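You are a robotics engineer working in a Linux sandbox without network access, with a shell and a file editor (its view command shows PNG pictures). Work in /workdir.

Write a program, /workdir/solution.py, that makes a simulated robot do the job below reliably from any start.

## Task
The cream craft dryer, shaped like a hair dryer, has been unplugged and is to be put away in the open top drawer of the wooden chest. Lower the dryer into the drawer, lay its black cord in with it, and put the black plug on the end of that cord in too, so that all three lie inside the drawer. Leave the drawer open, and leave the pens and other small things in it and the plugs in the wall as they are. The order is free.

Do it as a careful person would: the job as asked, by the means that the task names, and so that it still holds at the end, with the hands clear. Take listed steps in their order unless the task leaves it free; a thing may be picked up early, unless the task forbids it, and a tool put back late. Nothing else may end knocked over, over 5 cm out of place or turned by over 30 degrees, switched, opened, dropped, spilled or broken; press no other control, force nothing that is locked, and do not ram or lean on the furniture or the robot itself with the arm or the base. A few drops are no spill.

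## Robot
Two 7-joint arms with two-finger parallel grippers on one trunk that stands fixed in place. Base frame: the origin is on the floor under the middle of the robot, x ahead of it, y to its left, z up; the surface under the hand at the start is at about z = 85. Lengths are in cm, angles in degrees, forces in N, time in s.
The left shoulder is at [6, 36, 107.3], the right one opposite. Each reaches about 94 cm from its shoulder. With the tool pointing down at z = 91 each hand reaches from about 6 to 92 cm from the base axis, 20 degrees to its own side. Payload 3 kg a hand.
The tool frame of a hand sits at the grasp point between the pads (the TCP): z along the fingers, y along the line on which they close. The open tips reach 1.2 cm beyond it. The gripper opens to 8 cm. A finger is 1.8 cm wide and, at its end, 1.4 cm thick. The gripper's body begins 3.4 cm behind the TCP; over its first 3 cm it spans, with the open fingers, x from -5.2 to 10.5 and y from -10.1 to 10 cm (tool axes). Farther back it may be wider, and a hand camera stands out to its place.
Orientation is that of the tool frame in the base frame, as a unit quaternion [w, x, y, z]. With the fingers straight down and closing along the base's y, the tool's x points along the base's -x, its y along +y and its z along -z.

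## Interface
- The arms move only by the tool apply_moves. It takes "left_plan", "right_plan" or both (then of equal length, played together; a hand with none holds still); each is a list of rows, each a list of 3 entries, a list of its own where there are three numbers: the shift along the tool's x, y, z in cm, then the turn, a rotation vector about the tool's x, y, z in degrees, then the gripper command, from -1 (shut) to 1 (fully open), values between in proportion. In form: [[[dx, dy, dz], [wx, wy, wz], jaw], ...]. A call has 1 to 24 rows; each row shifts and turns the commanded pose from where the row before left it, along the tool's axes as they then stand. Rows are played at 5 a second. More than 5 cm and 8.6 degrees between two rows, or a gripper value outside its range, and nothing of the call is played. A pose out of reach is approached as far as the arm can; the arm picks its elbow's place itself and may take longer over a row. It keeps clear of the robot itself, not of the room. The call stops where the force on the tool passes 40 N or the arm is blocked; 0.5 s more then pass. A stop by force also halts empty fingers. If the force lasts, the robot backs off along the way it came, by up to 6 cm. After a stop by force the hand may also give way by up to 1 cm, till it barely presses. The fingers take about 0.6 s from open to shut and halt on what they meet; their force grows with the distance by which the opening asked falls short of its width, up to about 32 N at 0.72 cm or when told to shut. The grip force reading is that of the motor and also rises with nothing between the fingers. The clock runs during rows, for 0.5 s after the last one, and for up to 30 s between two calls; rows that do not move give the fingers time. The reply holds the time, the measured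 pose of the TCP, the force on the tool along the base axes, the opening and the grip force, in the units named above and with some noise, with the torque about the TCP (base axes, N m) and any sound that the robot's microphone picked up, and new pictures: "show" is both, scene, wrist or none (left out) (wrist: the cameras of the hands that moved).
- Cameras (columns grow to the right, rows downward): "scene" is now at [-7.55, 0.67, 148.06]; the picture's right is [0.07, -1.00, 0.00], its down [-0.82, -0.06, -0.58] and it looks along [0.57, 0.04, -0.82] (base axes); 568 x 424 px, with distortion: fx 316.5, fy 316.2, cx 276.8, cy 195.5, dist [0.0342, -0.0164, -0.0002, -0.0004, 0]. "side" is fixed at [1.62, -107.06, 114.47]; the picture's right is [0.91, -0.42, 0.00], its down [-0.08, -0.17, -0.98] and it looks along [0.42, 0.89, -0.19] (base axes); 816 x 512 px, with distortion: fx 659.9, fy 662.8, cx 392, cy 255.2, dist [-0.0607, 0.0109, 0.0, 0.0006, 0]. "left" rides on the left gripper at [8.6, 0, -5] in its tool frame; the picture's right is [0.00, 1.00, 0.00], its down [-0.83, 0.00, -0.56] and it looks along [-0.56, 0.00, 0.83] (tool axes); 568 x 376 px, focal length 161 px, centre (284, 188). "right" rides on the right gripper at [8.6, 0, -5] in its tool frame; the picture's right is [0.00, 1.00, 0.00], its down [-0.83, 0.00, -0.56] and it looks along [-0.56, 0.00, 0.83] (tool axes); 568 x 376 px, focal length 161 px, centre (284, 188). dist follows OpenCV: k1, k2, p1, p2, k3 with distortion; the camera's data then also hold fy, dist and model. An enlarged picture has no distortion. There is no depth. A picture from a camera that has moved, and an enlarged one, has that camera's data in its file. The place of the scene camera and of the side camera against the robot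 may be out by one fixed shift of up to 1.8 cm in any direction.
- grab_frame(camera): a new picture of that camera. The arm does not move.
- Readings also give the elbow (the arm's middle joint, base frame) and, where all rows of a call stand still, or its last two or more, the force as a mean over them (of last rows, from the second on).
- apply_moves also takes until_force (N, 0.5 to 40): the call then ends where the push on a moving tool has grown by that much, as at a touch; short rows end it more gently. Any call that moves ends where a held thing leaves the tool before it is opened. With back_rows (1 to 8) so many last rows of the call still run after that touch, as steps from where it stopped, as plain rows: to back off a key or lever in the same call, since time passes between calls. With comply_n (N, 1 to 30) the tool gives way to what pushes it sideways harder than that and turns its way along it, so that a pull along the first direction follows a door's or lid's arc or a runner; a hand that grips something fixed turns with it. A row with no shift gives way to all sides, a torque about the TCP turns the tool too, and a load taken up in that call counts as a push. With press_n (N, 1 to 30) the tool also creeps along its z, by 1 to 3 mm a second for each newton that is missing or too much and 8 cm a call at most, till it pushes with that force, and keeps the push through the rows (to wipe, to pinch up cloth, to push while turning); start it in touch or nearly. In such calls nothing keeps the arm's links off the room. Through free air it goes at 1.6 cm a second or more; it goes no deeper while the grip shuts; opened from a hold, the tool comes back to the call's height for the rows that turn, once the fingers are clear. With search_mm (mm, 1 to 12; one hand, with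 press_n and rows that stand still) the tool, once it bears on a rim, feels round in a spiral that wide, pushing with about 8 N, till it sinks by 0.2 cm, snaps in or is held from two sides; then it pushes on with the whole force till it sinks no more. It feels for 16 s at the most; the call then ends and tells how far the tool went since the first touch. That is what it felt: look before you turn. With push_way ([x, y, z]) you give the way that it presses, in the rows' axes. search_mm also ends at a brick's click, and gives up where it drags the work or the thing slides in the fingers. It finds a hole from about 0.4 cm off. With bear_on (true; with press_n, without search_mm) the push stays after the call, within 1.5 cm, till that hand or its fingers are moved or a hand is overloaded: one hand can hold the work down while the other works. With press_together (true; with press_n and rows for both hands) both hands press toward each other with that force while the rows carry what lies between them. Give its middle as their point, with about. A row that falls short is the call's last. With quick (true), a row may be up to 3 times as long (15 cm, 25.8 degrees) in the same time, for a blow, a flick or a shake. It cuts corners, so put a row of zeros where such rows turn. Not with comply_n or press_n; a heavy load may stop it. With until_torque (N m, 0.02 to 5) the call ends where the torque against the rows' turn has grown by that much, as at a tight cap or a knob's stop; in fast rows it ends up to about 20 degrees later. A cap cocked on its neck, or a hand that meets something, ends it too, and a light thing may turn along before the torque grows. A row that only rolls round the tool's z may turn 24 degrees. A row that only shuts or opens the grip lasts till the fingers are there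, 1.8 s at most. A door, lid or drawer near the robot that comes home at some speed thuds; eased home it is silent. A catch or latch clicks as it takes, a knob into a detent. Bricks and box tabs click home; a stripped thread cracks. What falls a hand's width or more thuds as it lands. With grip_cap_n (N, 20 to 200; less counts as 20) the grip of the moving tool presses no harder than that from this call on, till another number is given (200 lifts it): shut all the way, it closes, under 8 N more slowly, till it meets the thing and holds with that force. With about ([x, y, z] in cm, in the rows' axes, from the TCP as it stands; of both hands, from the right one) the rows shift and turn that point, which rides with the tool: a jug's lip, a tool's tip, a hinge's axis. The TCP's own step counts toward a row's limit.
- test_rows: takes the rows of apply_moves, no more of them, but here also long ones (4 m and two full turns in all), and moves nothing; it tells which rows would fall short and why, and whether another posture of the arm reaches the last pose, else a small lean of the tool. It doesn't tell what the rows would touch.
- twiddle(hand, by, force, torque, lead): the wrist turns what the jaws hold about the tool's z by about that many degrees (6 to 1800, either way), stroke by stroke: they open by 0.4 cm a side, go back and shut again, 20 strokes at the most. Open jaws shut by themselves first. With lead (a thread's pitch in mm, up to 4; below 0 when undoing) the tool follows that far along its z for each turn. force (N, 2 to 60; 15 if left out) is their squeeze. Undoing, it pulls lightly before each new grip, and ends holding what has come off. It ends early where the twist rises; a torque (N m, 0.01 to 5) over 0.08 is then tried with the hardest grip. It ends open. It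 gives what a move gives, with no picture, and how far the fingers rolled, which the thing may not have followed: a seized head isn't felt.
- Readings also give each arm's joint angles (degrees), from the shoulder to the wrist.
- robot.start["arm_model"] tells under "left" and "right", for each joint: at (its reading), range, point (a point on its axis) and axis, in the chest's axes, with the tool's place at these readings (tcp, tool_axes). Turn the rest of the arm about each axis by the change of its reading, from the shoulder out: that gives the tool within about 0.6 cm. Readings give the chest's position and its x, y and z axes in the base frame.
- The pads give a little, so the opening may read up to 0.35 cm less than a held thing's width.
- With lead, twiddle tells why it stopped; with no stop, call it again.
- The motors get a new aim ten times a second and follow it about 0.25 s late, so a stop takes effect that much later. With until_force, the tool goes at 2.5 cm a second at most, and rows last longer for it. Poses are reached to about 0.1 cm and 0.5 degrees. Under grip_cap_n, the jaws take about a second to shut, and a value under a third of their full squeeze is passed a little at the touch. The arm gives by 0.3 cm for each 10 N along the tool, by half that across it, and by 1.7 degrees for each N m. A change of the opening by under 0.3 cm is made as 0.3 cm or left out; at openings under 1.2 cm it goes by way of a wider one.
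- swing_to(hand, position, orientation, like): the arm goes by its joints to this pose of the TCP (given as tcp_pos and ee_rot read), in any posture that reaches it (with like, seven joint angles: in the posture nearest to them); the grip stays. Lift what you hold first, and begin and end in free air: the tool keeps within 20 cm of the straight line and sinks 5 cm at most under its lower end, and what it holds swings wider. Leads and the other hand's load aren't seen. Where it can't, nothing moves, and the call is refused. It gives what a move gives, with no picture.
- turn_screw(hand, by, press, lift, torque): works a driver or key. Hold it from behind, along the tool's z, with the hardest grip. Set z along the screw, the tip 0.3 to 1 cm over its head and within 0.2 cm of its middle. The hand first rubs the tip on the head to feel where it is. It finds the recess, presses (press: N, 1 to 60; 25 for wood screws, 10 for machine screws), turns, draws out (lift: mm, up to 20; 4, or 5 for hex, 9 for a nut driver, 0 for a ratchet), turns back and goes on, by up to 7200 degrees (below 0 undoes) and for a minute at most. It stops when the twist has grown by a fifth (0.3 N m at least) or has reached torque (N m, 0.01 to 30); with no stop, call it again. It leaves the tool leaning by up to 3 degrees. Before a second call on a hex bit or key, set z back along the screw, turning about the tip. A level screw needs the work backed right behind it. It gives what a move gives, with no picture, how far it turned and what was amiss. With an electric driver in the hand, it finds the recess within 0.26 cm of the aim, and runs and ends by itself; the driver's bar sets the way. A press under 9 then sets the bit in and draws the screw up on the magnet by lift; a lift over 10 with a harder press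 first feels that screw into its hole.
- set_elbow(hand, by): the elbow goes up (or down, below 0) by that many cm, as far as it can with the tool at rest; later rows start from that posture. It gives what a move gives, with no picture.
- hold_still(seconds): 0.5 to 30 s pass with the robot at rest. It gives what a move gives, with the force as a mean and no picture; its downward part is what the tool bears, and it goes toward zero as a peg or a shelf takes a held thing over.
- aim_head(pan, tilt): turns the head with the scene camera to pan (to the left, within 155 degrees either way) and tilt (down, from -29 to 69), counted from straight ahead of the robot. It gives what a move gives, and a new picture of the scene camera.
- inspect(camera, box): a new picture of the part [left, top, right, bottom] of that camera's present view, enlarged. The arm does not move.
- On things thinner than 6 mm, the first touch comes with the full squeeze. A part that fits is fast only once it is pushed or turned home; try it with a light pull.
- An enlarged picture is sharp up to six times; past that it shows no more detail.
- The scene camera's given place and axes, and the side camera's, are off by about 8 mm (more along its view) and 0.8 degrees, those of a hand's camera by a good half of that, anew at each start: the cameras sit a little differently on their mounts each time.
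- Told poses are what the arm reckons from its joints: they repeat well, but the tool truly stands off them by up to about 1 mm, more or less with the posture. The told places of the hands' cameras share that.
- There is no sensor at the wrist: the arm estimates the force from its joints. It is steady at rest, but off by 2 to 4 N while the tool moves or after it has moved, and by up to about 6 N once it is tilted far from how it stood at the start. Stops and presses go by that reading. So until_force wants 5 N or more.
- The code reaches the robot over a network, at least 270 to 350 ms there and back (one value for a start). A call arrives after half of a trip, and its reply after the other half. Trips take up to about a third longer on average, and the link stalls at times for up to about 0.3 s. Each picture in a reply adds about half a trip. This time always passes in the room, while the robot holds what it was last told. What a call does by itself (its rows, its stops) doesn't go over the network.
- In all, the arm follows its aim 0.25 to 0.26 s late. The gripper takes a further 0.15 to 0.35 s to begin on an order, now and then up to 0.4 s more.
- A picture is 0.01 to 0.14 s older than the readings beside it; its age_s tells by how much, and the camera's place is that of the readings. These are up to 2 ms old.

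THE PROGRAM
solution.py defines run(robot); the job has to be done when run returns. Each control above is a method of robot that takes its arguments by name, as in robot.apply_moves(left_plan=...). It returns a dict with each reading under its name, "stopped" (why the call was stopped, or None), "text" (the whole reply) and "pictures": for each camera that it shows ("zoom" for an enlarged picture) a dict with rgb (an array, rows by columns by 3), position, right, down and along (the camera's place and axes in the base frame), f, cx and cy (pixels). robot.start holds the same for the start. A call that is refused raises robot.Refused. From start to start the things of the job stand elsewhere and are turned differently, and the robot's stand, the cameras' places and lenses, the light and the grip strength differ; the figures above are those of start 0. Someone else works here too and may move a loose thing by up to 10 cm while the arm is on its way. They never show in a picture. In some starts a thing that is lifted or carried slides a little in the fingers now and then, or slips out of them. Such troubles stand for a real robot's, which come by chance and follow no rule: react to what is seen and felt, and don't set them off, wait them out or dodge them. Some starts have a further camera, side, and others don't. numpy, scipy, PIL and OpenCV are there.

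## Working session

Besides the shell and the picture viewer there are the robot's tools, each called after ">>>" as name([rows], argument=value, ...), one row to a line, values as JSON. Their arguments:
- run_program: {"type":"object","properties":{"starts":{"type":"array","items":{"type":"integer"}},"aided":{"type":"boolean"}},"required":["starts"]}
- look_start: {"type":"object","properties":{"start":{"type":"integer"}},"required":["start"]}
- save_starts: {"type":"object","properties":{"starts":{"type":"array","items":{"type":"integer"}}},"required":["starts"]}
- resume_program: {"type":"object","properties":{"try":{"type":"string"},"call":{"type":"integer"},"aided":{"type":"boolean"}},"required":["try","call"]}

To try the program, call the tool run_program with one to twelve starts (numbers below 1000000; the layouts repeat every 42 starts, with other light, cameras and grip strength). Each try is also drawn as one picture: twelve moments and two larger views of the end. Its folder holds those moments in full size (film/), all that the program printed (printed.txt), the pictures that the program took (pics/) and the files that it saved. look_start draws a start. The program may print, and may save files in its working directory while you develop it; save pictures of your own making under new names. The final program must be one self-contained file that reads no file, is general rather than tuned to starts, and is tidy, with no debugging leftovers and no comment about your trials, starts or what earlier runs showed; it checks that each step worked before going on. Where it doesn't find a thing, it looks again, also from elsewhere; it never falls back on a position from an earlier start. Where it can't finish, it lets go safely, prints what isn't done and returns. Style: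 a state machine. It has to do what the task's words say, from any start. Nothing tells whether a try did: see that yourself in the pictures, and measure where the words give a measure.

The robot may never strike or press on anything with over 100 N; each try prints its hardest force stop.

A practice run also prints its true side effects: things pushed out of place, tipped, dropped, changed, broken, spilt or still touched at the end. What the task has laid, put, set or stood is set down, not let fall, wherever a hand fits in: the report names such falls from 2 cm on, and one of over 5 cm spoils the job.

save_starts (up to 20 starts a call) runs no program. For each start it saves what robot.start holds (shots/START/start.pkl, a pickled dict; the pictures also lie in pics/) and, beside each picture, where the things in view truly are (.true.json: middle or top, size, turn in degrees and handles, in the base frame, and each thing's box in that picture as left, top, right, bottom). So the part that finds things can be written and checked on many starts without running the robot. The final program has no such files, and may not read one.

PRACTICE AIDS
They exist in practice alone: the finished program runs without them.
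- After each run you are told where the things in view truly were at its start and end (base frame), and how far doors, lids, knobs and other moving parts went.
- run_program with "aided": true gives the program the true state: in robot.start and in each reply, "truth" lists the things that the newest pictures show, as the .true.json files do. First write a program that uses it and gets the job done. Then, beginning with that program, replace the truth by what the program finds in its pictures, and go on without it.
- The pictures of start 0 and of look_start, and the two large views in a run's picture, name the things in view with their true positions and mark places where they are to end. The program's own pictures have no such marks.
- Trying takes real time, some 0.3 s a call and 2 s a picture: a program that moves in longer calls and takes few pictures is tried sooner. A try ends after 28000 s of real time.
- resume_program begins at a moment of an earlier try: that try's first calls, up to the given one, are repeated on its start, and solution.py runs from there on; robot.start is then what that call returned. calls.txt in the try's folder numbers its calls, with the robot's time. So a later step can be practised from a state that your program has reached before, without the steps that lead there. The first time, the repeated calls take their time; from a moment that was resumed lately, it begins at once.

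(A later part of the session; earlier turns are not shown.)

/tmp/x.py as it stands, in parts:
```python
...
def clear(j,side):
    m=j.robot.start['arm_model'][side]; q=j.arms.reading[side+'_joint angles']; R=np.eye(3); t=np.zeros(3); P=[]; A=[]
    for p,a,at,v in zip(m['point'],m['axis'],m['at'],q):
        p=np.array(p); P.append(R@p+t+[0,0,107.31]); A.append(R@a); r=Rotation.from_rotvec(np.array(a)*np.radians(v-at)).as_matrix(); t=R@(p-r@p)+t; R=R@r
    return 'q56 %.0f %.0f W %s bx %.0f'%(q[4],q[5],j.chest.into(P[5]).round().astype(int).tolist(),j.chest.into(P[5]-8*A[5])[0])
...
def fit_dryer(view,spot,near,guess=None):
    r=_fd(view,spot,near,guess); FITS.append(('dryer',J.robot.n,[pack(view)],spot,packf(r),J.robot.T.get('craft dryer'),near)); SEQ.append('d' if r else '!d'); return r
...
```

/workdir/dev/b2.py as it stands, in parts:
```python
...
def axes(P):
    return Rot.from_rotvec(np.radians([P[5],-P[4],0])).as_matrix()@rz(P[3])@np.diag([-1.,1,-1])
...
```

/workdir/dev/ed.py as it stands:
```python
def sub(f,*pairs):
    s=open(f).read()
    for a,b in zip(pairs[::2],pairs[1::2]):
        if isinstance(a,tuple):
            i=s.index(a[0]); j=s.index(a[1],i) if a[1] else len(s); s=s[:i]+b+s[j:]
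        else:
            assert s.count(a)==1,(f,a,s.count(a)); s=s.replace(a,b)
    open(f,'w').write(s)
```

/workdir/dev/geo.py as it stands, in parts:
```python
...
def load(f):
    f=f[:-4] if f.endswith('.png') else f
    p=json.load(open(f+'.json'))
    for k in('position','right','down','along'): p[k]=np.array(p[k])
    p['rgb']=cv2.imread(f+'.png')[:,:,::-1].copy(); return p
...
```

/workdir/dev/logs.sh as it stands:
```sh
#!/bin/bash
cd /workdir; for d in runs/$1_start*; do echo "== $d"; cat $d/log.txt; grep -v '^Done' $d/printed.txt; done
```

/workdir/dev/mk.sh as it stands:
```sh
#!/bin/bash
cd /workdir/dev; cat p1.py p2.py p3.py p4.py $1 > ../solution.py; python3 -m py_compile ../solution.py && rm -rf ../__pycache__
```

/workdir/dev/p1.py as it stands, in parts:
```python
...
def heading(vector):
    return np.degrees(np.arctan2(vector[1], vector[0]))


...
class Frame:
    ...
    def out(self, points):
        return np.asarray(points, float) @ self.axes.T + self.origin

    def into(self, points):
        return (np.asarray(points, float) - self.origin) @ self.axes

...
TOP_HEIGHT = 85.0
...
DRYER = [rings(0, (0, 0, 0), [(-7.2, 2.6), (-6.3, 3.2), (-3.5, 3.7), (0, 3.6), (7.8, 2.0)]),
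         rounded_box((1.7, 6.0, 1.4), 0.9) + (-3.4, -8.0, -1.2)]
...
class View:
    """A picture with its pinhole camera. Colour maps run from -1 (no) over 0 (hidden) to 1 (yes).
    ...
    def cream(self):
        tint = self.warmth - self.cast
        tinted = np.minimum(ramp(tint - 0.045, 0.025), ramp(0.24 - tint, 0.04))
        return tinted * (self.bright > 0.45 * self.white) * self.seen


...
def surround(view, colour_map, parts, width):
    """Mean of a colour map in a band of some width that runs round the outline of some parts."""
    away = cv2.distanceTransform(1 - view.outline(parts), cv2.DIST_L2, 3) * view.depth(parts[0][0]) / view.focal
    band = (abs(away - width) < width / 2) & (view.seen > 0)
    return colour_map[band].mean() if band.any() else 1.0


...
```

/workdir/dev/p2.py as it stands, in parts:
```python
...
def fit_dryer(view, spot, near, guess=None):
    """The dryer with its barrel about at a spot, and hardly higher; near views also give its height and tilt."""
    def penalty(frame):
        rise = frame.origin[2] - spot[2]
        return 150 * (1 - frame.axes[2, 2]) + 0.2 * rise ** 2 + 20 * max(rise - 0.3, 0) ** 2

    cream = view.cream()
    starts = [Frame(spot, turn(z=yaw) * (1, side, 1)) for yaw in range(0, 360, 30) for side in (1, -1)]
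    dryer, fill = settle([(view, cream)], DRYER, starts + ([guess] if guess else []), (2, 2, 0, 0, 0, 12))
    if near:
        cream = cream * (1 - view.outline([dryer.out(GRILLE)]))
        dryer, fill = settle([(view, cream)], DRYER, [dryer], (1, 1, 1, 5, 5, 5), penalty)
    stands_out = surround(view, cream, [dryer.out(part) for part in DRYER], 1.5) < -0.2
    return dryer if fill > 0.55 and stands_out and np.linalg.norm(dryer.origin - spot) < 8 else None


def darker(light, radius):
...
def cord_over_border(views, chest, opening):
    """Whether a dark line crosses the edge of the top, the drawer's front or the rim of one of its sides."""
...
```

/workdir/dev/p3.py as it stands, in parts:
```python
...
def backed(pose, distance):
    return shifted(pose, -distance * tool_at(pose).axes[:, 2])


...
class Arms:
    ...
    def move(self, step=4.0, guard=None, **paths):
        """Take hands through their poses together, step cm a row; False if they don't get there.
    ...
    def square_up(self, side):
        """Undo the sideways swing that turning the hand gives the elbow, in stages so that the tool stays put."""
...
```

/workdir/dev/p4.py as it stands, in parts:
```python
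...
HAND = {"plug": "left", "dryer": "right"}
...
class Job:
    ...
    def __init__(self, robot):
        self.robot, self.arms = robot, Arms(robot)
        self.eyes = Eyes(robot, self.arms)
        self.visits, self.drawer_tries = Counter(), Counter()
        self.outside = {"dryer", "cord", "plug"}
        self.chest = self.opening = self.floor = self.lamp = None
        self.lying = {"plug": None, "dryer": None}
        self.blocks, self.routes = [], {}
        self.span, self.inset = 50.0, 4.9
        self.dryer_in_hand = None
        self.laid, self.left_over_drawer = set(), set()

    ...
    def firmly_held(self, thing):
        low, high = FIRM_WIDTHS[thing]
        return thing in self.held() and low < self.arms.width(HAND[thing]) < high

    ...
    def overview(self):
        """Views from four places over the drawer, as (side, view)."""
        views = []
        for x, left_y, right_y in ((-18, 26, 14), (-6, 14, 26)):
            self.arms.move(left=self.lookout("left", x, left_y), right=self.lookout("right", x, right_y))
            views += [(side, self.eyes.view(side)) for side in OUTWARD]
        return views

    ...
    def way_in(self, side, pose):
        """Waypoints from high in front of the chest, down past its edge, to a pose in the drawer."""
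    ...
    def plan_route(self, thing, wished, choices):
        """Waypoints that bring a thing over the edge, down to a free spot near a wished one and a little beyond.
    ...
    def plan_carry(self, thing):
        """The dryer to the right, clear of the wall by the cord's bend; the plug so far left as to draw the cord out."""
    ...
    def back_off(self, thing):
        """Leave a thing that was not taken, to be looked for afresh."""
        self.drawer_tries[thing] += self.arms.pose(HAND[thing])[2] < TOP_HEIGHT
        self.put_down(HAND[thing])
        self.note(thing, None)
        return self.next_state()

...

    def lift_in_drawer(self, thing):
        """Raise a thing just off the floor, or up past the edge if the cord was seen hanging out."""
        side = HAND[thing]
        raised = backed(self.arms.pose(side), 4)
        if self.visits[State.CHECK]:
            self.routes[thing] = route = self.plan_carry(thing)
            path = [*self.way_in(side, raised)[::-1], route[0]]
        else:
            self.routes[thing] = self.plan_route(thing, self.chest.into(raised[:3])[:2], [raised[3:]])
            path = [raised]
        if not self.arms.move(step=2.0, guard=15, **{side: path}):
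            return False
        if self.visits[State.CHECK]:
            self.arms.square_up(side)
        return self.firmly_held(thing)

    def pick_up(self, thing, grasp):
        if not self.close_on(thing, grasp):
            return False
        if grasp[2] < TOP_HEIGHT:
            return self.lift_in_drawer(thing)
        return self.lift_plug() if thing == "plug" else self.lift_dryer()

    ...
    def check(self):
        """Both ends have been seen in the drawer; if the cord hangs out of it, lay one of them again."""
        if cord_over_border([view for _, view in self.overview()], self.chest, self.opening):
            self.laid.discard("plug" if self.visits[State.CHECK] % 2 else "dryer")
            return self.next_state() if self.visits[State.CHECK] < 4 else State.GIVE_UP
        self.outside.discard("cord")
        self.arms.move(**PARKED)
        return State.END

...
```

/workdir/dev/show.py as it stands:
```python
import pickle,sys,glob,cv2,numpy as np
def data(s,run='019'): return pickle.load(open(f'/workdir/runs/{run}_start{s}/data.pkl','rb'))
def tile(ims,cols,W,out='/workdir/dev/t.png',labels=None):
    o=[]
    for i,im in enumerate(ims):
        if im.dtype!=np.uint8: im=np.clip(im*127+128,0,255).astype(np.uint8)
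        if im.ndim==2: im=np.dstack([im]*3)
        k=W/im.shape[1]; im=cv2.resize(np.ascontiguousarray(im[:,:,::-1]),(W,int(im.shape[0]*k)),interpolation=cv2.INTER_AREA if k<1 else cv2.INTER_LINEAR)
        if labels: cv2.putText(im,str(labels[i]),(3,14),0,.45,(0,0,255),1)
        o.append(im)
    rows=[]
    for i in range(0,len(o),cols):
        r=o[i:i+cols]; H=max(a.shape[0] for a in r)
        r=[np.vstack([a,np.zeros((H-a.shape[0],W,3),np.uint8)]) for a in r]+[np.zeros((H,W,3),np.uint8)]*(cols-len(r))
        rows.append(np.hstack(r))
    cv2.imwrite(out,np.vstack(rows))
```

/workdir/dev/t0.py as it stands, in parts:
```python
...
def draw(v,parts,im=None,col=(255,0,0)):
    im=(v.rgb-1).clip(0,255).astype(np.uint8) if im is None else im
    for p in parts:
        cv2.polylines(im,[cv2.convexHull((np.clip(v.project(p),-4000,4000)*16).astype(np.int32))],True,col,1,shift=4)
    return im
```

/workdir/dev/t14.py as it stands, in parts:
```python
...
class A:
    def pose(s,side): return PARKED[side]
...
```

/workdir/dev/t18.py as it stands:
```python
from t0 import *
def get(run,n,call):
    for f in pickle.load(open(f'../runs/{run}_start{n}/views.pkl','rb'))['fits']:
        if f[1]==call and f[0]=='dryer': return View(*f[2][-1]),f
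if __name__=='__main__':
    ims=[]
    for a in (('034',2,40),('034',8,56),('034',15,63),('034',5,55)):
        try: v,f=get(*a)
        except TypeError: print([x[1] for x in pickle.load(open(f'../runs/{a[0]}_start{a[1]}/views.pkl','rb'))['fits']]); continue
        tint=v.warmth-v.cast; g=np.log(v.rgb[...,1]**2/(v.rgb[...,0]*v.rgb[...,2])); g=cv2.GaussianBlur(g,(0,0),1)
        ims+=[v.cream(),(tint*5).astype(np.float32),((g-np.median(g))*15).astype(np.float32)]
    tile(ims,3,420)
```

>>> run_program(starts=[2,4,5,8,9,11,14,15], aided=true)

```text
start 2: the program ran to its end; ended at 229 s after 87 calls; force stops 0; side effects: dryer was dropped, not set down; craft dryer was let fall 22 cm into its place; picture: runs/035_start2/film.png
truly, at the start (base frame, cm): craft dryer middle [82.5, -15.1, 90.9], turned 0.0 degrees; top craft chest drawer inside top [54.2, 10.0, 63.6], turned -90.0 degrees; craft dryer cord middle [73.1, 2.5, 87.1]; craft dryer plug middle [78.8, 23.9, 86.9], turned 99.0 degrees; light box power button middle [68.8, -24.5, 87.2], slid to -0.0 (shut 0.0, open 0.2); dryer switch middle [78.8, -17.8, 91.5], slid to 0.0 (shut 0.0, open 1.4); rubber stamp middle [70.0, 50.0, 88.9], turned 0.0 degrees; desk lamp middle [85.9, 40.0, 107.8], turned -90.0 degrees; light box middle [82.8, -8.0, 86.1], turned -90.0 degrees; desk lamp switch middle [93.1, 35.3, 87.2], slid to -0.0 (shut 0.0, open 0.2); art brush middle [66.3, 18.5, 64.0], turned -89.0 degrees; eraser middle [56.9, -17.1, 64.1], turned -91.0 degrees; eraser middle [65.8, 42.0, 64.1], turned -61.0 degrees; top craft chest drawer middle [47.5, 10.0, 68.1], slid to 30.0 (shut 0.0, open 39.3); highlighter middle [66.1, -5.3, 64.4], turned -95.0 degrees
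truly, at the end (base frame, cm): craft dryer middle [65.8, 7.0, 67.2], turned 47.0 degrees; top craft chest drawer inside top [54.2, 10.0, 63.6], turned -90.0 degrees; craft dryer cord middle [56.5, 18.6, 64.6]; craft dryer plug middle [54.5, 35.9, 65.5], turned 100.0 degrees
truly, parts that move: light box power button slides from 0 (shut) to 2 (open) mm: -0 at the start, -0 to -0 on the way, -0 at the end; dryer switch slides from 0 (shut) to 14 (open) mm: 0 at the start, 0 to 0 on the way, -0 at the end; desk lamp switch slides from 0 (shut) to 2 (open) mm: -0 at the start, -0 to -0 on the way, -0 at the end; top craft chest drawer slides from 0 (shut) to 393 (open) mm: 300 at the start, 300 to 300.2 on the way, 300.2 at the end; middle craft chest drawer slides from 0 (shut) to 393 (open) mm: 0 at the start, 0 to 0 on the way, 0 at the end
Done: the dryer, its cord and its plug lie inside the drawer.

start 4: the program ran to its end; ended at 146 s after 60 calls; force stops 0; side effects: dryer plug was dropped, not set down; craft dryer plug was let fall 29 cm into its place; picture: runs/035_start4/film.png
truly, at the start (base frame, cm): craft dryer middle [77.5, -5.1, 90.9], turned 0.0 degrees; top craft chest drawer inside top [49.2, 20.0, 63.6], turned -90.0 degrees; craft dryer cord middle [56.4, 3.4, 81.4]; craft dryer plug middle [56.4, 33.6, 86.9], turned -14.0 degrees; light box power button middle [63.8, -14.5, 87.2], slid to -0.0 (shut 0.0, open 0.2); dryer switch middle [73.8, -7.8, 91.5], slid to 0.0 (shut 0.0, open 1.4); light box middle [77.8, 2.0, 86.1], turned -90.0 degrees; desk fan vanes middle [81.1, -49.0, 111.5], turned to 0.0 degrees (shut 0.0, open 180.0); desk fan speed dial middle [78.3, -49.0, 89.7], turned to 0.0 degrees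 (shut 0.0, open 120.0); light box plug middle [103.8, -14.0, 100.0], turned -90.0 degrees; desk fan middle [85.3, -49.0, 104.9], turned -90.0 degrees; light box cord middle [100.0, -9.0, 87.8]; rubber stamp middle [65.0, 60.0, 88.9], turned 0.0 degrees
truly, at the end (base frame, cm): craft dryer middle [49.5, -2.6, 67.2], turned 0.0 degrees; top craft chest drawer inside top [49.2, 20.0, 63.6], turned -90.0 degrees; craft dryer cord middle [36.7, 8.6, 64.8]; craft dryer plug middle [33.4, 44.2, 66.3], turned 172.0 degrees; rubber stamp middle [65.0, 60.0, 88.9], turned 0.0 degrees; pencil middle [30.4, 42.8, 63.9], turned -98.0 degrees
truly, parts that move: light box power button slides from 0 (shut) to 2 (open) mm: -0 at the start, -0 to -0 on the way, -0 at the end; dryer switch slides from 0 (shut) to 14 (open) mm: 0 at the start, 0 to 0 on the way, 0 at the end; desk fan vanes turns from 0 (shut) to 180 (open) degrees: 0 at the start, 0 to 0 on the way, 0 at the end; desk fan speed dial turns from 0 (shut) to 120 (open) degrees: 0 at the start, 0 to 0 on the way, 0 at the end; top craft chest drawer slides from 0 (shut) to 393 (open) mm: 300 at the start, 300 to 300 on the way, 300 at the end; desk lamp switch slides from 0 (shut) to 2 (open) mm: -0 at the start, -0 to -0 on the way, -0 at the end
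Done: the dryer, its cord and its plug lie inside the drawer.

start 5: the program ran to its end; ended at 348 s after 132 calls; force stops 0; side effects: dryer was dropped, not set down; craft dryer was let fall 21 cm into its place; picture: runs/035_start5/film.png
truly, at the start (base frame, cm): craft dryer middle [77.5, -10.1, 90.9], turned 0.0 degrees; top craft chest drawer inside top [49.2, 15.0, 63.6], turned -90.0 degrees; craft dryer cord middle [58.3, 4.6, 85.1]; craft dryer plug middle [59.8, 24.8, 87.1], turned 165.0 degrees; dryer switch middle [73.8, -12.8, 91.5], slid to 0.0 (shut 0.0, open 1.4); light box power button middle [63.8, -19.5, 87.2], slid to -0.0 (shut 0.0, open 0.2); light box middle [77.8, -3.0, 86.1], turned -90.0 degrees; rubber stamp middle [65.0, 55.0, 88.9], turned 0.0 degrees; light box plug middle [103.8, -19.0, 100.0], turned -90.0 degrees; desk lamp middle [80.9, 45.0, 107.8], turned -90.0 degrees; light box cord middle [100.0, -14.0, 87.8]; desk fan vanes middle [81.1, -54.0, 111.5], turned to 0.0 degrees (shut 0.0, open 180.0); desk lamp switch middle [88.1, 40.3, 87.2], slid to -0.0 (shut 0.0, open 0.2); top craft chest drawer middle [42.5, 15.0, 68.1], slid to 30.0 (shut 0.0, open 39.3)
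truly, at the end (base frame, cm): craft dryer middle [38.1, -5.5, 71.7], turned 171.0 degrees; top craft chest drawer inside top [49.2, 15.0, 63.6], turned -90.0 degrees; craft dryer cord middle [50.3, 14.3, 70.5]; craft dryer plug middle [58.9, 35.7, 86.8], turned -163.0 degrees; rubber stamp middle [65.0, 55.0, 88.9], turned 0.0 degrees
truly, parts that move: dryer switch slides from 0 (shut) to 14 (open) mm: 0 at the start, 0 to 0 on the way, 0 at the end; light box power button slides from 0 (shut) to 2 (open) mm: -0 at the start, -0 to -0 on the way, -0 at the end; desk fan vanes turns from 0 (shut) to 180 (open) degrees: 0 at the start, 0 to 0 on the way, 0 at the end; desk lamp switch slides from 0 (shut) to 2 (open) mm: -0 at the start, -0 to -0 on the way, -0 at the end; top craft chest drawer slides from 0 (shut) to 393 (open) mm: 300 at the start, 300 to 300.3 on the way, 300.3 at the end
Not done. Not seen inside the drawer: cord, dryer, plug

start 8: the program ran to its end; ended at 187 s after 75 calls; force stops 0; side effects: none; picture: runs/035_start8/film.png
truly, at the start (base frame, cm): craft dryer middle [77.5, -10.1, 90.9], turned 0.0 degrees; top craft chest drawer inside top [49.2, 15.0, 63.6], turned -90.0 degrees; craft dryer cord middle [66.4, 6.9, 87.0]; craft dryer plug middle [74.5, 26.5, 86.9], turned 138.0 degrees; light box power button middle [63.8, -19.5, 87.2], slid to -0.0 (shut 0.0, open 0.2); dryer switch middle [73.8, -12.8, 91.5], slid to 0.0 (shut 0.0, open 1.4); light box middle [77.8, -3.0, 86.1], turned -90.0 degrees; eraser middle [51.9, -12.1, 64.1], turned -91.0 degrees; rubber stamp middle [65.0, 55.0, 88.9], turned 0.0 degrees; highlighter middle [61.1, -0.3, 64.4], turned -95.0 degrees
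truly, at the end (base frame, cm): craft dryer middle [40.8, 5.7, 65.9], turned -177.0 degrees; top craft chest drawer inside top [49.2, 15.0, 63.6], turned -90.0 degrees; craft dryer cord middle [45.8, 20.9, 64.7]; craft dryer plug middle [49.2, 38.4, 65.5], turned 105.0 degrees; rubber stamp middle [65.0, 55.0, 88.9], turned 0.0 degrees; pencil middle [36.8, 36.8, 63.9], turned -120.0 degrees
truly, parts that move: light box power button slides from 0 (shut) to 2 (open) mm: -0 at the start, -0 to -0 on the way, -0 at the end; dryer switch slides from 0 (shut) to 14 (open) mm: 0 at the start, 0 to 0 on the way, -0 at the end; top craft chest drawer slides from 0 (shut) to 393 (open) mm: 300 at the start, 300 to 300.2 on the way, 300.2 at the end; desk lamp switch slides from 0 (shut) to 2 (open) mm: -0 at the start, -0 to -0 on the way, -0 at the end; middle craft chest drawer slides from 0 (shut) to 393 (open) mm: 0 at the start, 0 to 0 on the way, 0 at the end
Done: the dryer, its cord and its plug lie inside the drawer.

start 9: the program ran to its end; ended at 282 s after 97 calls; force stops 0; side effects: dryer plug was dropped, not set down; craft dryer plug was let fall 27 cm into its place; picture: runs/035_start9/film.png
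truly, at the start (base frame, cm): craft dryer middle [77.5, -10.1, 90.9], turned 0.0 degrees; top craft chest drawer inside top [49.2, 15.0, 63.6], turned -90.0 degrees; craft dryer cord middle [62.7, -2.1, 86.9]; craft dryer plug middle [76.8, 26.2, 87.0], turned -1.0 degrees; dryer switch middle [73.8, -12.8, 91.5], slid to 0.0 (shut 0.0, open 1.4); light box power button middle [63.8, -19.5, 87.2], slid to -0.0 (shut 0.0, open 0.2); light box middle [77.8, -3.0, 86.1], turned -90.0 degrees; rubber stamp middle [65.0, 55.0, 88.9], turned 0.0 degrees; desk lamp middle [80.9, 45.0, 107.8], turned -90.0 degrees; desk lamp switch middle [88.1, 40.3, 87.2], slid to -0.0 (shut 0.0, open 0.2); light box plug middle [103.8, -19.0, 100.0], turned -90.0 degrees
truly, at the end (base frame, cm): craft dryer middle [50.0, -7.6, 67.3], turned 4.0 degrees; top craft chest drawer inside top [49.2, 15.0, 63.6], turned -90.0 degrees; craft dryer cord middle [36.2, 1.2, 65.3]; craft dryer plug middle [45.9, 32.2, 66.1], turned 98.0 degrees; rubber stamp middle [65.0, 55.0, 88.9], turned 0.0 degrees; pencil middle [38.6, 37.5, 63.9], turned -138.0 degrees
truly, parts that move: dryer switch slides from 0 (shut) to 14 (open) mm: 0 at the start, 0 to 0 on the way, -0 at the end; light box power button slides from 0 (shut) to 2 (open) mm: -0 at the start, -0 to -0 on the way, -0 at the end; desk lamp switch slides from 0 (shut) to 2 (open) mm: -0 at the start, -0 to -0 on the way, -0 at the end; top craft chest drawer slides from 0 (shut) to 393 (open) mm: 300 at the start, 300 to 300 on the way, 300 at the end; middle craft chest drawer slides from 0 (shut) to 393 (open) mm: 0 at the start, 0 to 0 on the way, 0 at the end
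Done: the dryer, its cord and its plug lie inside the drawer.

start 11: the program ran to its end; ended at 271 s after 112 calls; force stops 2, the hardest at 40 N; side effects: none; picture: runs/035_start11/film.png
truly, at the start (base frame, cm): craft dryer middle [77.5, -10.1, 90.9], turned 0.0 degrees; top craft chest drawer inside top [49.2, 15.0, 63.6], turned -90.0 degrees; craft dryer cord middle [57.4, 1.5, 82.2]; craft dryer plug middle [63.1, 28.6, 86.9], turned -91.0 degrees; dryer switch middle [73.8, -12.8, 91.5], slid to 0.0 (shut 0.0, open 1.4); light box power button middle [63.8, -19.5, 87.2], slid to -0.0 (shut 0.0, open 0.2); light box middle [77.8, -3.0, 86.1], turned -90.0 degrees; rubber stamp middle [65.0, 55.0, 88.9], turned 0.0 degrees; desk lamp middle [80.9, 45.0, 107.8], turned -90.0 degrees
truly, at the end (base frame, cm): craft dryer middle [49.5, -8.7, 67.2], turned 1.0 degrees; top craft chest drawer inside top [49.2, 15.0, 63.6], turned -90.0 degrees; craft dryer cord middle [36.0, 5.3, 65.4]; craft dryer plug middle [50.2, 36.5, 65.4], turned -88.0 degrees; rubber stamp middle [65.0, 55.0, 88.9], turned 0.0 degrees; pencil middle [35.6, 40.1, 63.9], turned -99.0 degrees
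truly, parts that move: dryer switch slides from 0 (shut) to 14 (open) mm: 0 at the start, 0 to 0 on the way, 0 at the end; light box power button slides from 0 (shut) to 2 (open) mm: -0 at the start, -0 to -0 on the way, -0 at the end; top craft chest drawer slides from 0 (shut) to 393 (open) mm: 300 at the start, 300 to 300 on the way, 300 at the end; desk lamp switch slides from 0 (shut) to 2 (open) mm: -0 at the start, -0 to -0 on the way, -0 at the end; middle craft chest drawer slides from 0 (shut) to 393 (open) mm: 0 at the start, 0 to 0 on the way, 0 at the end
Done: the dryer, its cord and its plug lie inside the drawer.

start 14: the program ran to its end; ended at 141 s after 60 calls; force stops 0; side effects: dryer was dropped, not set down; craft dryer was let fall 18 cm into its place; picture: runs/035_start14/film.png
truly, at the start (base frame, cm): craft dryer middle [77.5, -15.1, 90.9], turned 0.0 degrees; top craft chest drawer inside top [49.2, 10.0, 63.6], turned -90.0 degrees; craft dryer cord middle [57.3, -3.1, 83.5]; craft dryer plug middle [58.3, 14.9, 87.0], turned 169.0 degrees; light box power button middle [63.8, -24.5, 87.2], slid to -0.0 (shut 0.0, open 0.2); dryer switch middle [73.8, -17.8, 91.5], slid to 0.0 (shut 0.0, open 1.4); rubber stamp middle [65.0, 50.0, 88.9], turned 0.0 degrees; light box middle [77.8, -8.0, 86.1], turned -90.0 degrees; desk lamp middle [80.9, 40.0, 107.8], turned -90.0 degrees; desk lamp switch middle [88.1, 35.3, 87.2], slid to -0.0 (shut 0.0, open 0.2)
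truly, at the end (base frame, cm): craft dryer middle [54.3, -22.0, 65.9], turned -97.0 degrees; top craft chest drawer inside top [49.2, 10.0, 63.6], turned -90.0 degrees; craft dryer cord middle [57.4, 10.7, 66.6]; craft dryer plug middle [48.3, 34.4, 65.7], turned -102.0 degrees; rubber stamp middle [65.0, 50.0, 88.9], turned 0.0 degrees
truly, parts that move: light box power button slides from 0 (shut) to 2 (open) mm: -0 at the start, -0 to -0 on the way, -0 at the end; dryer switch slides from 0 (shut) to 14 (open) mm: 0 at the start, 0 to 0 on the way, -0 at the end; desk lamp switch slides from 0 (shut) to 2 (open) mm: -0 at the start, -0 to -0 on the way, -0 at the end; top craft chest drawer slides from 0 (shut) to 393 (open) mm: 300 at the start, 300 to 300.1 on the way, 300.1 at the end
Done: the dryer, its cord and its plug lie inside the drawer.

start 15: the program ran to its end; ended at 238 s after 83 calls; force stops 0; side effects: dryer was dropped, not set down; craft dryer was let fall 25 cm into its place; picture: runs/035_start15/film.png
truly, at the start (base frame, cm): craft dryer middle [77.5, -10.1, 90.9], turned 0.0 degrees; top craft chest drawer inside top [49.2, 15.0, 63.6], turned -90.0 degrees; craft dryer cord middle [61.9, 3.8, 86.8]; craft dryer plug middle [75.7, 29.9, 87.1], turned -114.0 degrees; rubber stamp middle [65.0, 55.0, 88.9], turned 0.0 degrees; dryer switch middle [73.8, -12.8, 91.5], slid to 0.0 (shut 0.0, open 1.4); desk lamp middle [80.9, 45.0, 107.8], turned -90.0 degrees; light box middle [77.8, -3.0, 86.1], turned -90.0 degrees; eraser middle [60.8, 47.0, 64.1], turned -61.0 degrees; pencil middle [40.5, 36.2, 63.9], turned -121.0 degrees; art brush middle [61.3, 23.5, 64.0], turned -89.0 degrees
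truly, at the end (base frame, cm): craft dryer middle [34.6, 0.9, 65.8], turned 151.0 degrees; top craft chest drawer inside top [49.2, 15.0, 63.6], turned -90.0 degrees; craft dryer cord middle [37.1, 16.0, 65.3]; craft dryer plug middle [48.4, 41.0, 65.7], turned -135.0 degrees; rubber stamp middle [65.0, 55.0, 88.9], turned 0.0 degrees
truly, parts that move: dryer switch slides from 0 (shut) to 14 (open) mm: 0 at the start, 0 to 0 on the way, -0 at the end; top craft chest drawer slides from 0 (shut) to 393 (open) mm: 300 at the start, 300 to 300.4 on the way, 300.4 at the end; desk lamp switch slides from 0 (shut) to 2 (open) mm: -0 at the start, -0 to -0 on the way, -0 at the end; light box power button slides from 0 (shut) to 2 (open) mm: -0 at the start, -0 to -0 on the way, -0 at the end; middle craft chest drawer slides from 0 (shut) to 393 (open) mm: 0 at the start, 0 to 0 on the way, 0 at the end
Done: the dryer, its cord and its plug lie inside the drawer.
```

```bash
cd /workdir/dev; ./logs.sh 035 | grep -v '^  plug ([0-9]\|^  dryer (22'
```

```text
== runs/035_start11
  STOP 31 70.6 stopped in row 3 (left hand): the held thing left the tool;  ('l', [5.7, 17.5, 7.5], [0.9, 1.5, -2.2], 0.66) ('r', [7.5, -18.3, 9.8], [0.7, 0.2, -2.8], 7.19)
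  TEST DROP left LOWER 3 14 [-10.1  23.6   3.7]
  rel r (-5.7 -18.3 -17.0|0 10 -0)   pencil1 6.3 22;
  plug (-11.9 31.4 -19.4|60 0 5) off [-2.  -1.2 -0. ] w 2.41 
  rel l (-7.7 20.7 -19.5|60 -0 5)   pencil1 6.3 22;
  STOP 100 250.9 stopped in row 4 (left hand): the force on the tool passed i ('l', [-8.3, 20.4, -14.1], [1.5, 1.3, -3.8], 7.99)
  STOP 102 253.5 stopped in row 2 (left hand): the force on the tool passed i ('l', [-8.8, 20.4, -13.6], [0.9, 0.4, -2.3], 7.99)
  d p SURVEY@13 p p TAKE_P@23 d d TAKE_D@30 CARRY@35 p FIND@38 p p TAKE_P@48 CARRY@49 done LOWER@54 LOWER@55 SET_DO@60 p FIND@63 d FIND@65 p p p p p p TAKE_P@92 CARRY@92 LOWER@93 SET_DO@101 p FIND@105 CHECK@112 t=271
  END pencil1 6.3 22; cordtop 67.8 plug (-5.0 21.7 -19.6|) ok
== runs/035_start14
  TEST DROP right CARRY 7 12 [  0.  -17.3   9.5]
  rel l (-5.7 23.7 -19.6|-15 4 -0)   eraser0 4.7 52; marker pen 1.1 8; highlighter 3.2 -30;
  OUT OF REACH dryer (-5.9 -31.9 -17.3|80 30 -16)
  d p SURVEY@13 p p TAKE_P@24 d d TAKE_D@31 done CARRY@37 d FIND@39 CARRY@40 LOWER@41 SET_DO@48 p FIND@51 TAKE_D@51 d FIND@53 CHECK@60 t=141
  END eraser0 4.7 52; marker pen 1.1 8; highlighter 3.2 -30; cordtop 71.6 plug (-6.6 24.2 -19.3|) ok
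== runs/035_start15
  TEST DROP right CARRY 10 12 [ -6.  -18.3   9.2]
  rel l (-5.5 23.7 -19.5|-15 4 -0)   pencil0 0.5 3;
  OUT OF REACH dryer (-18.7 -9.7 -16.8|157 -6 4)
  d p SURVEY@13 p p TAKE_P@24 d d TAKE_D@31 done CARRY@36 d FIND@38 CARRY@39 LOWER@40 SET_DO@47 p FIND@50 !d !d !d TAKE_D@56 d FIND@58 d !d !d !d TAKE_D@65 d FIND@67 !d !d !d TAKE_D@72 d FIND@74 TAKE_D@74 d FIND@76 CHECK@83 t=238
  END pencil0 0.5 3; cordtop 68.4 plug (-6.3 25.6 -19.3|) ok
== runs/035_start2
  TEST DROP right CARRY 7 12 [  0.1 -17.3   9.5]
  rel l (-5.0 25.6 -19.5|10 4 0)   art brush 4.6 -2; highlighter 4.6 -29; marker pen 7.6 0;
  STOP 56 151.0 stopped in row 15 (right hand): the arm was blocked (forearm ('r', [-10.0, -1.1, -6.0], [0.7, -1.2, -1.2], 7.95)
  STOP 65 178.1 stopped in row 15 (right hand): the arm was blocked (forearm ('r', [-9.7, -1.2, -6.6], [1.0, -0.8, -1.7], 7.95)
  STOP 74 205.0 stopped in row 14 (right hand): the arm was blocked (forearm ('r', [-9.9, -1.0, -6.2], [0.2, -1.9, -1.5], 7.95)
  OUT OF REACH dryer (2.3 1.3 -19.1|47 42 16)
  d p SURVEY@13 p p TAKE_P@25 d d TAKE_D@32 done CARRY@38 !d d FIND@40 CARRY@41 LOWER@42 SET_DO@49 p FIND@52 TAKE_D@58 d FIND@60 TAKE_D@67 d FIND@69 TAKE_D@76 d FIND@78 TAKE_D@78 d FIND@80 CHECK@87 t=228
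  END art brush 4.6 -2; highlighter 4.6 -29; pencil1 0.5 -4; marker pen 7.6 0; cordtop 66.0 plug (-5.8 26.3 -19.5|) ok
== runs/035_start4
  TEST DROP left CARRY 8 11 [-3.9 22.7  9.3]
  rel r (-5.6 -17.3 -17.2|-0 10 0)   pencil1 10.1 22;
  OUT OF REACH plug (-21.2 23.2 -18.1|-116 -20 10)
  d p SURVEY@13 p p TAKE_P@25 d d TAKE_D@32 done CARRY@38 p FIND@41 CARRY@42 LOWER@43 SET_DO@48 d FIND@50 TAKE_P@50 p FIND@53 CHECK@60 t=146
  END pencil1 10.2 23; cordtop 66.7 plug (-21.7 24.3 -18.7|) ok
== runs/035_start5
  TEST DROP right CARRY 11 12 [ -8.  -17.4   9. ]
  d p SURVEY@13 p p p p TAKE_P@32 d d TAKE_D@39 done CARRY@44 !d !d !d !d !d !d !d !d !d FIND@52 !d !d !d !d !d !d !d !d FIND@60 !d !d !d !d !d !d !d !d !d FIND@68 !d !d !d !d !d !d !d !d !d FIND@76 !d !d !d !d !d !d !d !d !d !d FIND@84 !d !d !d !d !d !d !d !d !d FIND@92 !d !d !d !d !d !d !d !d !d FIND@100 !d !d !d !d !d !d !d !d !d !d FIND@108 !d !d !d !d !d !d !d !d !d FIND@116 !d !d !d !d !d !d !d !d !d FIND@124 GIVE_U@132 t=348
  END cordtop 86.9 plug (3.5 21.1 1.8|) OUTSIDE dryer cord plug
Not done. Not seen inside the drawer: cord, dryer, plug
== runs/035_start8
  TEST DROP right CARRY 10 12 [ -6.  -17.3   9.1]
  rel l (-5.7 23.7 -19.5|15 4 0)   pencil1 2.8 4; pencil0 2.5 -50; marker pen 1.0 13;
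  dryer (-15.4 -7.7 -16.8|4 -6 0) off [-0.9 10.1  2. ] w 7.17 
  rel r (-14.6 -4.3 -16.9|4 -6 0)   pencil1 3.7 1; pencil0 2.5 -50; marker pen 1.0 13;
  d p SURVEY@13 p p TAKE_P@24 d d TAKE_D@31 done CARRY@36 d FIND@38 CARRY@39 LOWER@40 SET_DO@47 p FIND@50 d d TAKE_D@60 CARRY@60 LOWER@61 SET_DO@66 d FIND@68 CHECK@75 t=187
  END pencil1 3.7 1; pencil0 2.5 -50; marker pen 1.0 13; cordtop 66.3 plug (-5.9 23.4 -19.5|) ok
== runs/035_start9
  TEST DROP left CARRY 10 12 [-6.  24.6  9.3]
  rel r (-5.5 -17.3 -17.2|1 10 0)   pencil1 1.8 -13;
  plug (-14.9 20.1 -19.6|27 -10 -5) off [-0.1 -0.1 -0.5] w 3.55 
  rel l (-9.7 16.6 -19.3|27 -10 -5)   pencil1 2.3 -17;
  d p SURVEY@13 p p TAKE_P@24 d d TAKE_D@31 done CARRY@36 p FIND@39 CARRY@40 LOWER@41 SET_DO@46 d FIND@48 p p p p p p TAKE_P@79 CARRY@79 LOWER@80 SET_DO@87 p FIND@90 CHECK@97 t=282
  END pencil1 2.3 -17; cordtop 68.4 plug (-9.2 17.4 -18.9|) ok
```

```bash
cd /workdir/dev; cat > t20.py <<'E'
from t18 import *
import t0
vals=[]
_s=t0.surround; _t=t0.settle
def sur(*a): v=_s(*a); vals.append(round(float(v),2)); return v
def st(*a): r=_t(*a); vals.append(round(float(r[1]),2)); st.last=r[0]; return r
t0.surround=sur; t0.settle=st
ims=[]
for run,n,lo,hi in (('035',15,37,66),('035',5,44,47)):
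    g=None; last=0
    for f in pickle.load(open(f'../runs/{run}_start{n}/views.pkl','rb'))['fits']:
        if f[0]=='dryer' and lo<=f[1]<hi:
            v=View(*f[2][0]); vals.clear(); r=fit_dryer(v,f[3],f[6],g); F=st.last; g=r or g
            print(n,f[1],f[3].round(0),vals,'ok' if r else 'NO',(F.out((0,-5.1,0))-f[5]['centre']).round(1)[:2],F.origin[2].round(1),'yaw',round(heading(F.axes[:,0])),f[5]['yaw'])
            if f[1]!=last and len(ims)<8 and (r is None): ims+=[draw(v,[F.out(p) for p in DRYER]),v.cream()]
            last=f[1]
tile(ims,4,330)
E
rm -f t.png; python3 t20.py
```

```text
15 38 [34.  7. 67.] [0.84, 0.82, -0.59] ok [-0.3  0. ] 67.6 yaw 157 151.0
15 55 [40.  5. 67.] [0.9, 0.94, -0.03] NO [-9.3 -8.3] 68.0 yaw 158 151.0
15 55 [31.  9. 67.] [0.91, 0.9, 0.23] NO [ -4.3 -11.9] 68.0 yaw -71 151.0
15 55 [36. -4. 67.] [0.87, 0.82, 0.2] NO [ -5.9 -11.9] 67.9 yaw -28 151.0
15 58 [33.  7. 67.] [0.83, 0.81, -0.6] ok [-0.4 -0.1] 67.6 yaw 157 151.0
15 62 [40.  5. 67.] [0.75, 0.74, -0.21] ok [-0.1 -0.3] 67.7 yaw 155 151.0
15 64 [40.  5. 67.] [0.66, 0.66, -0.19] NO [ 0.1 -0.3] 67.7 yaw 153 151.0
15 64 [36. -4. 67.] [0.66, 0.66, -0.19] NO [ 0.1 -0.3] 67.7 yaw 153 151.0
15 64 [31. 11. 67.] [0.66, 0.66, -0.19] NO [ 0.1 -0.3] 67.7 yaw 153 151.0
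5 46 [39. -2. 67.] [0.21, 0.22, -0.6] NO [-1.4  0.1] 67.3 yaw -167 171.0
5 46 [ 42. -12.  67.] [0.21, 0.22, -0.6] NO [-1.4  0.1] 67.3 yaw -167 171.0
5 46 [ 58. -27.  91.] [0.14, 0.15, -0.81] NO [ 26.4 -24.4] 91.1 yaw -71 171.0
```

View /workdir/dev/t.png

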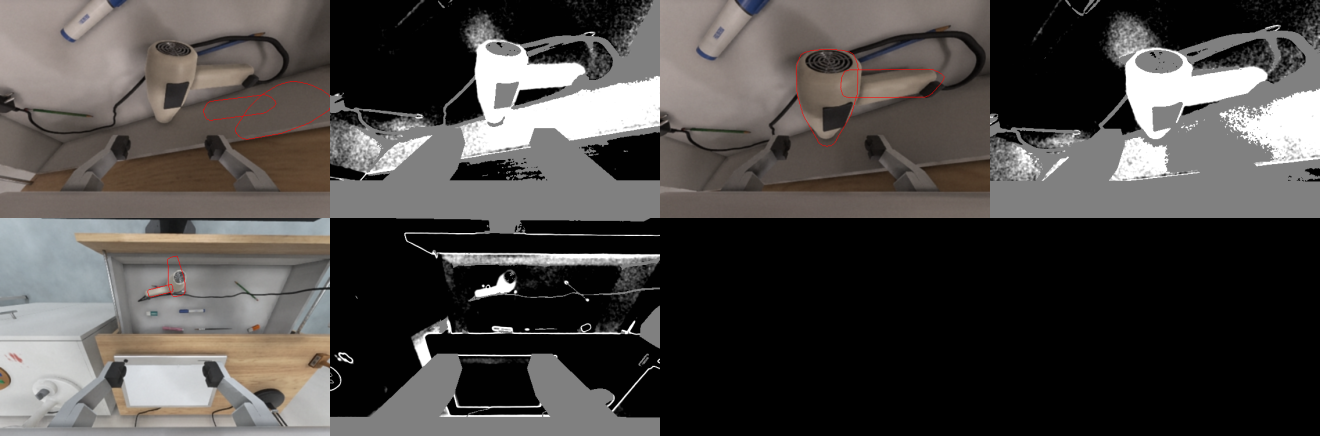

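```bash
cd /workdir/dev; python3 - <<'E'
from ed import sub
sub('p2.py','''    stands_out = surround(view, cream, [dryer.out(part) for part in DRYER], 1.5) < -0.2
    return dryer if fill > 0.55 and stands_out and np.linalg.norm(dryer.origin - spot) < 8 else None
''','''    stands_out = surround(view, cream, [dryer.out(part) for part in DRYER], 1.5) < -0.2
    confirms = guess and np.linalg.norm(dryer.origin - guess.origin) < 1.5
    return dryer if fill > 0.55 and (stands_out or confirms) and np.linalg.norm(dryer.origin - spot) < 8 else None
''')
sub('p4.py','''        self.drawer_tries[thing] += self.arms.pose(HAND[thing])[2] < TOP_HEIGHT
''','''        if self.arms.pose(HAND[thing])[2] < TOP_HEIGHT:
            self.drawer_tries[thing] += 2 if self.arms.blocked else 1
''',
('''    def lift_in_drawer(self''','''    def pick_up(self'''),
'''    def lift_off_floor(self, thing):
        """Raise a fallen thing just enough to move it to a free spot in the middle of the drawer."""
        side = HAND[thing]
        raised = backed(self.arms.pose(side), 4)
        self.inset = self.opening / 2 - 4
        self.routes[thing] = self.plan_route(thing, self.chest.into(raised[:3])[:2], [raised[3:]])
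        return self.arms.move(step=2.0, guard=15, **{side: raised}) and self.firmly_held(thing)

    def lift_out(self, thing):
        """Raise a thing from the drawer's floor up past the edge, and its end of the cord with it."""
        side = HAND[thing]
        self.routes[thing] = route = self.plan_carry(thing)
        way = self.way_in(side, backed(self.arms.pose(side), 4))
        if not self.arms.move(step=2.0, guard=15, **{side: [*way[::-1], route[0]]}):
            return False
        self.arms.square_up(side)
        return self.firmly_held(thing)

''',
'''            return self.lift_in_drawer(thing)
''','''            return self.lift_out(thing) if self.cord_hangs_out else self.lift_off_floor(thing)
''',
'''        self.dryer_in_hand = None
''','''        self.dryer_in_hand, self.cord_hangs_out = None, False
''',
'''        if cord_over_border([view for _, view in self.overview()], self.chest, self.opening):
''','''        self.cord_hangs_out = cord_over_border([view for _, view in self.overview()], self.chest, self.opening)
        if self.cord_hangs_out:
''')
E
./mk.sh dbg.py
```

```text
(no output)
```

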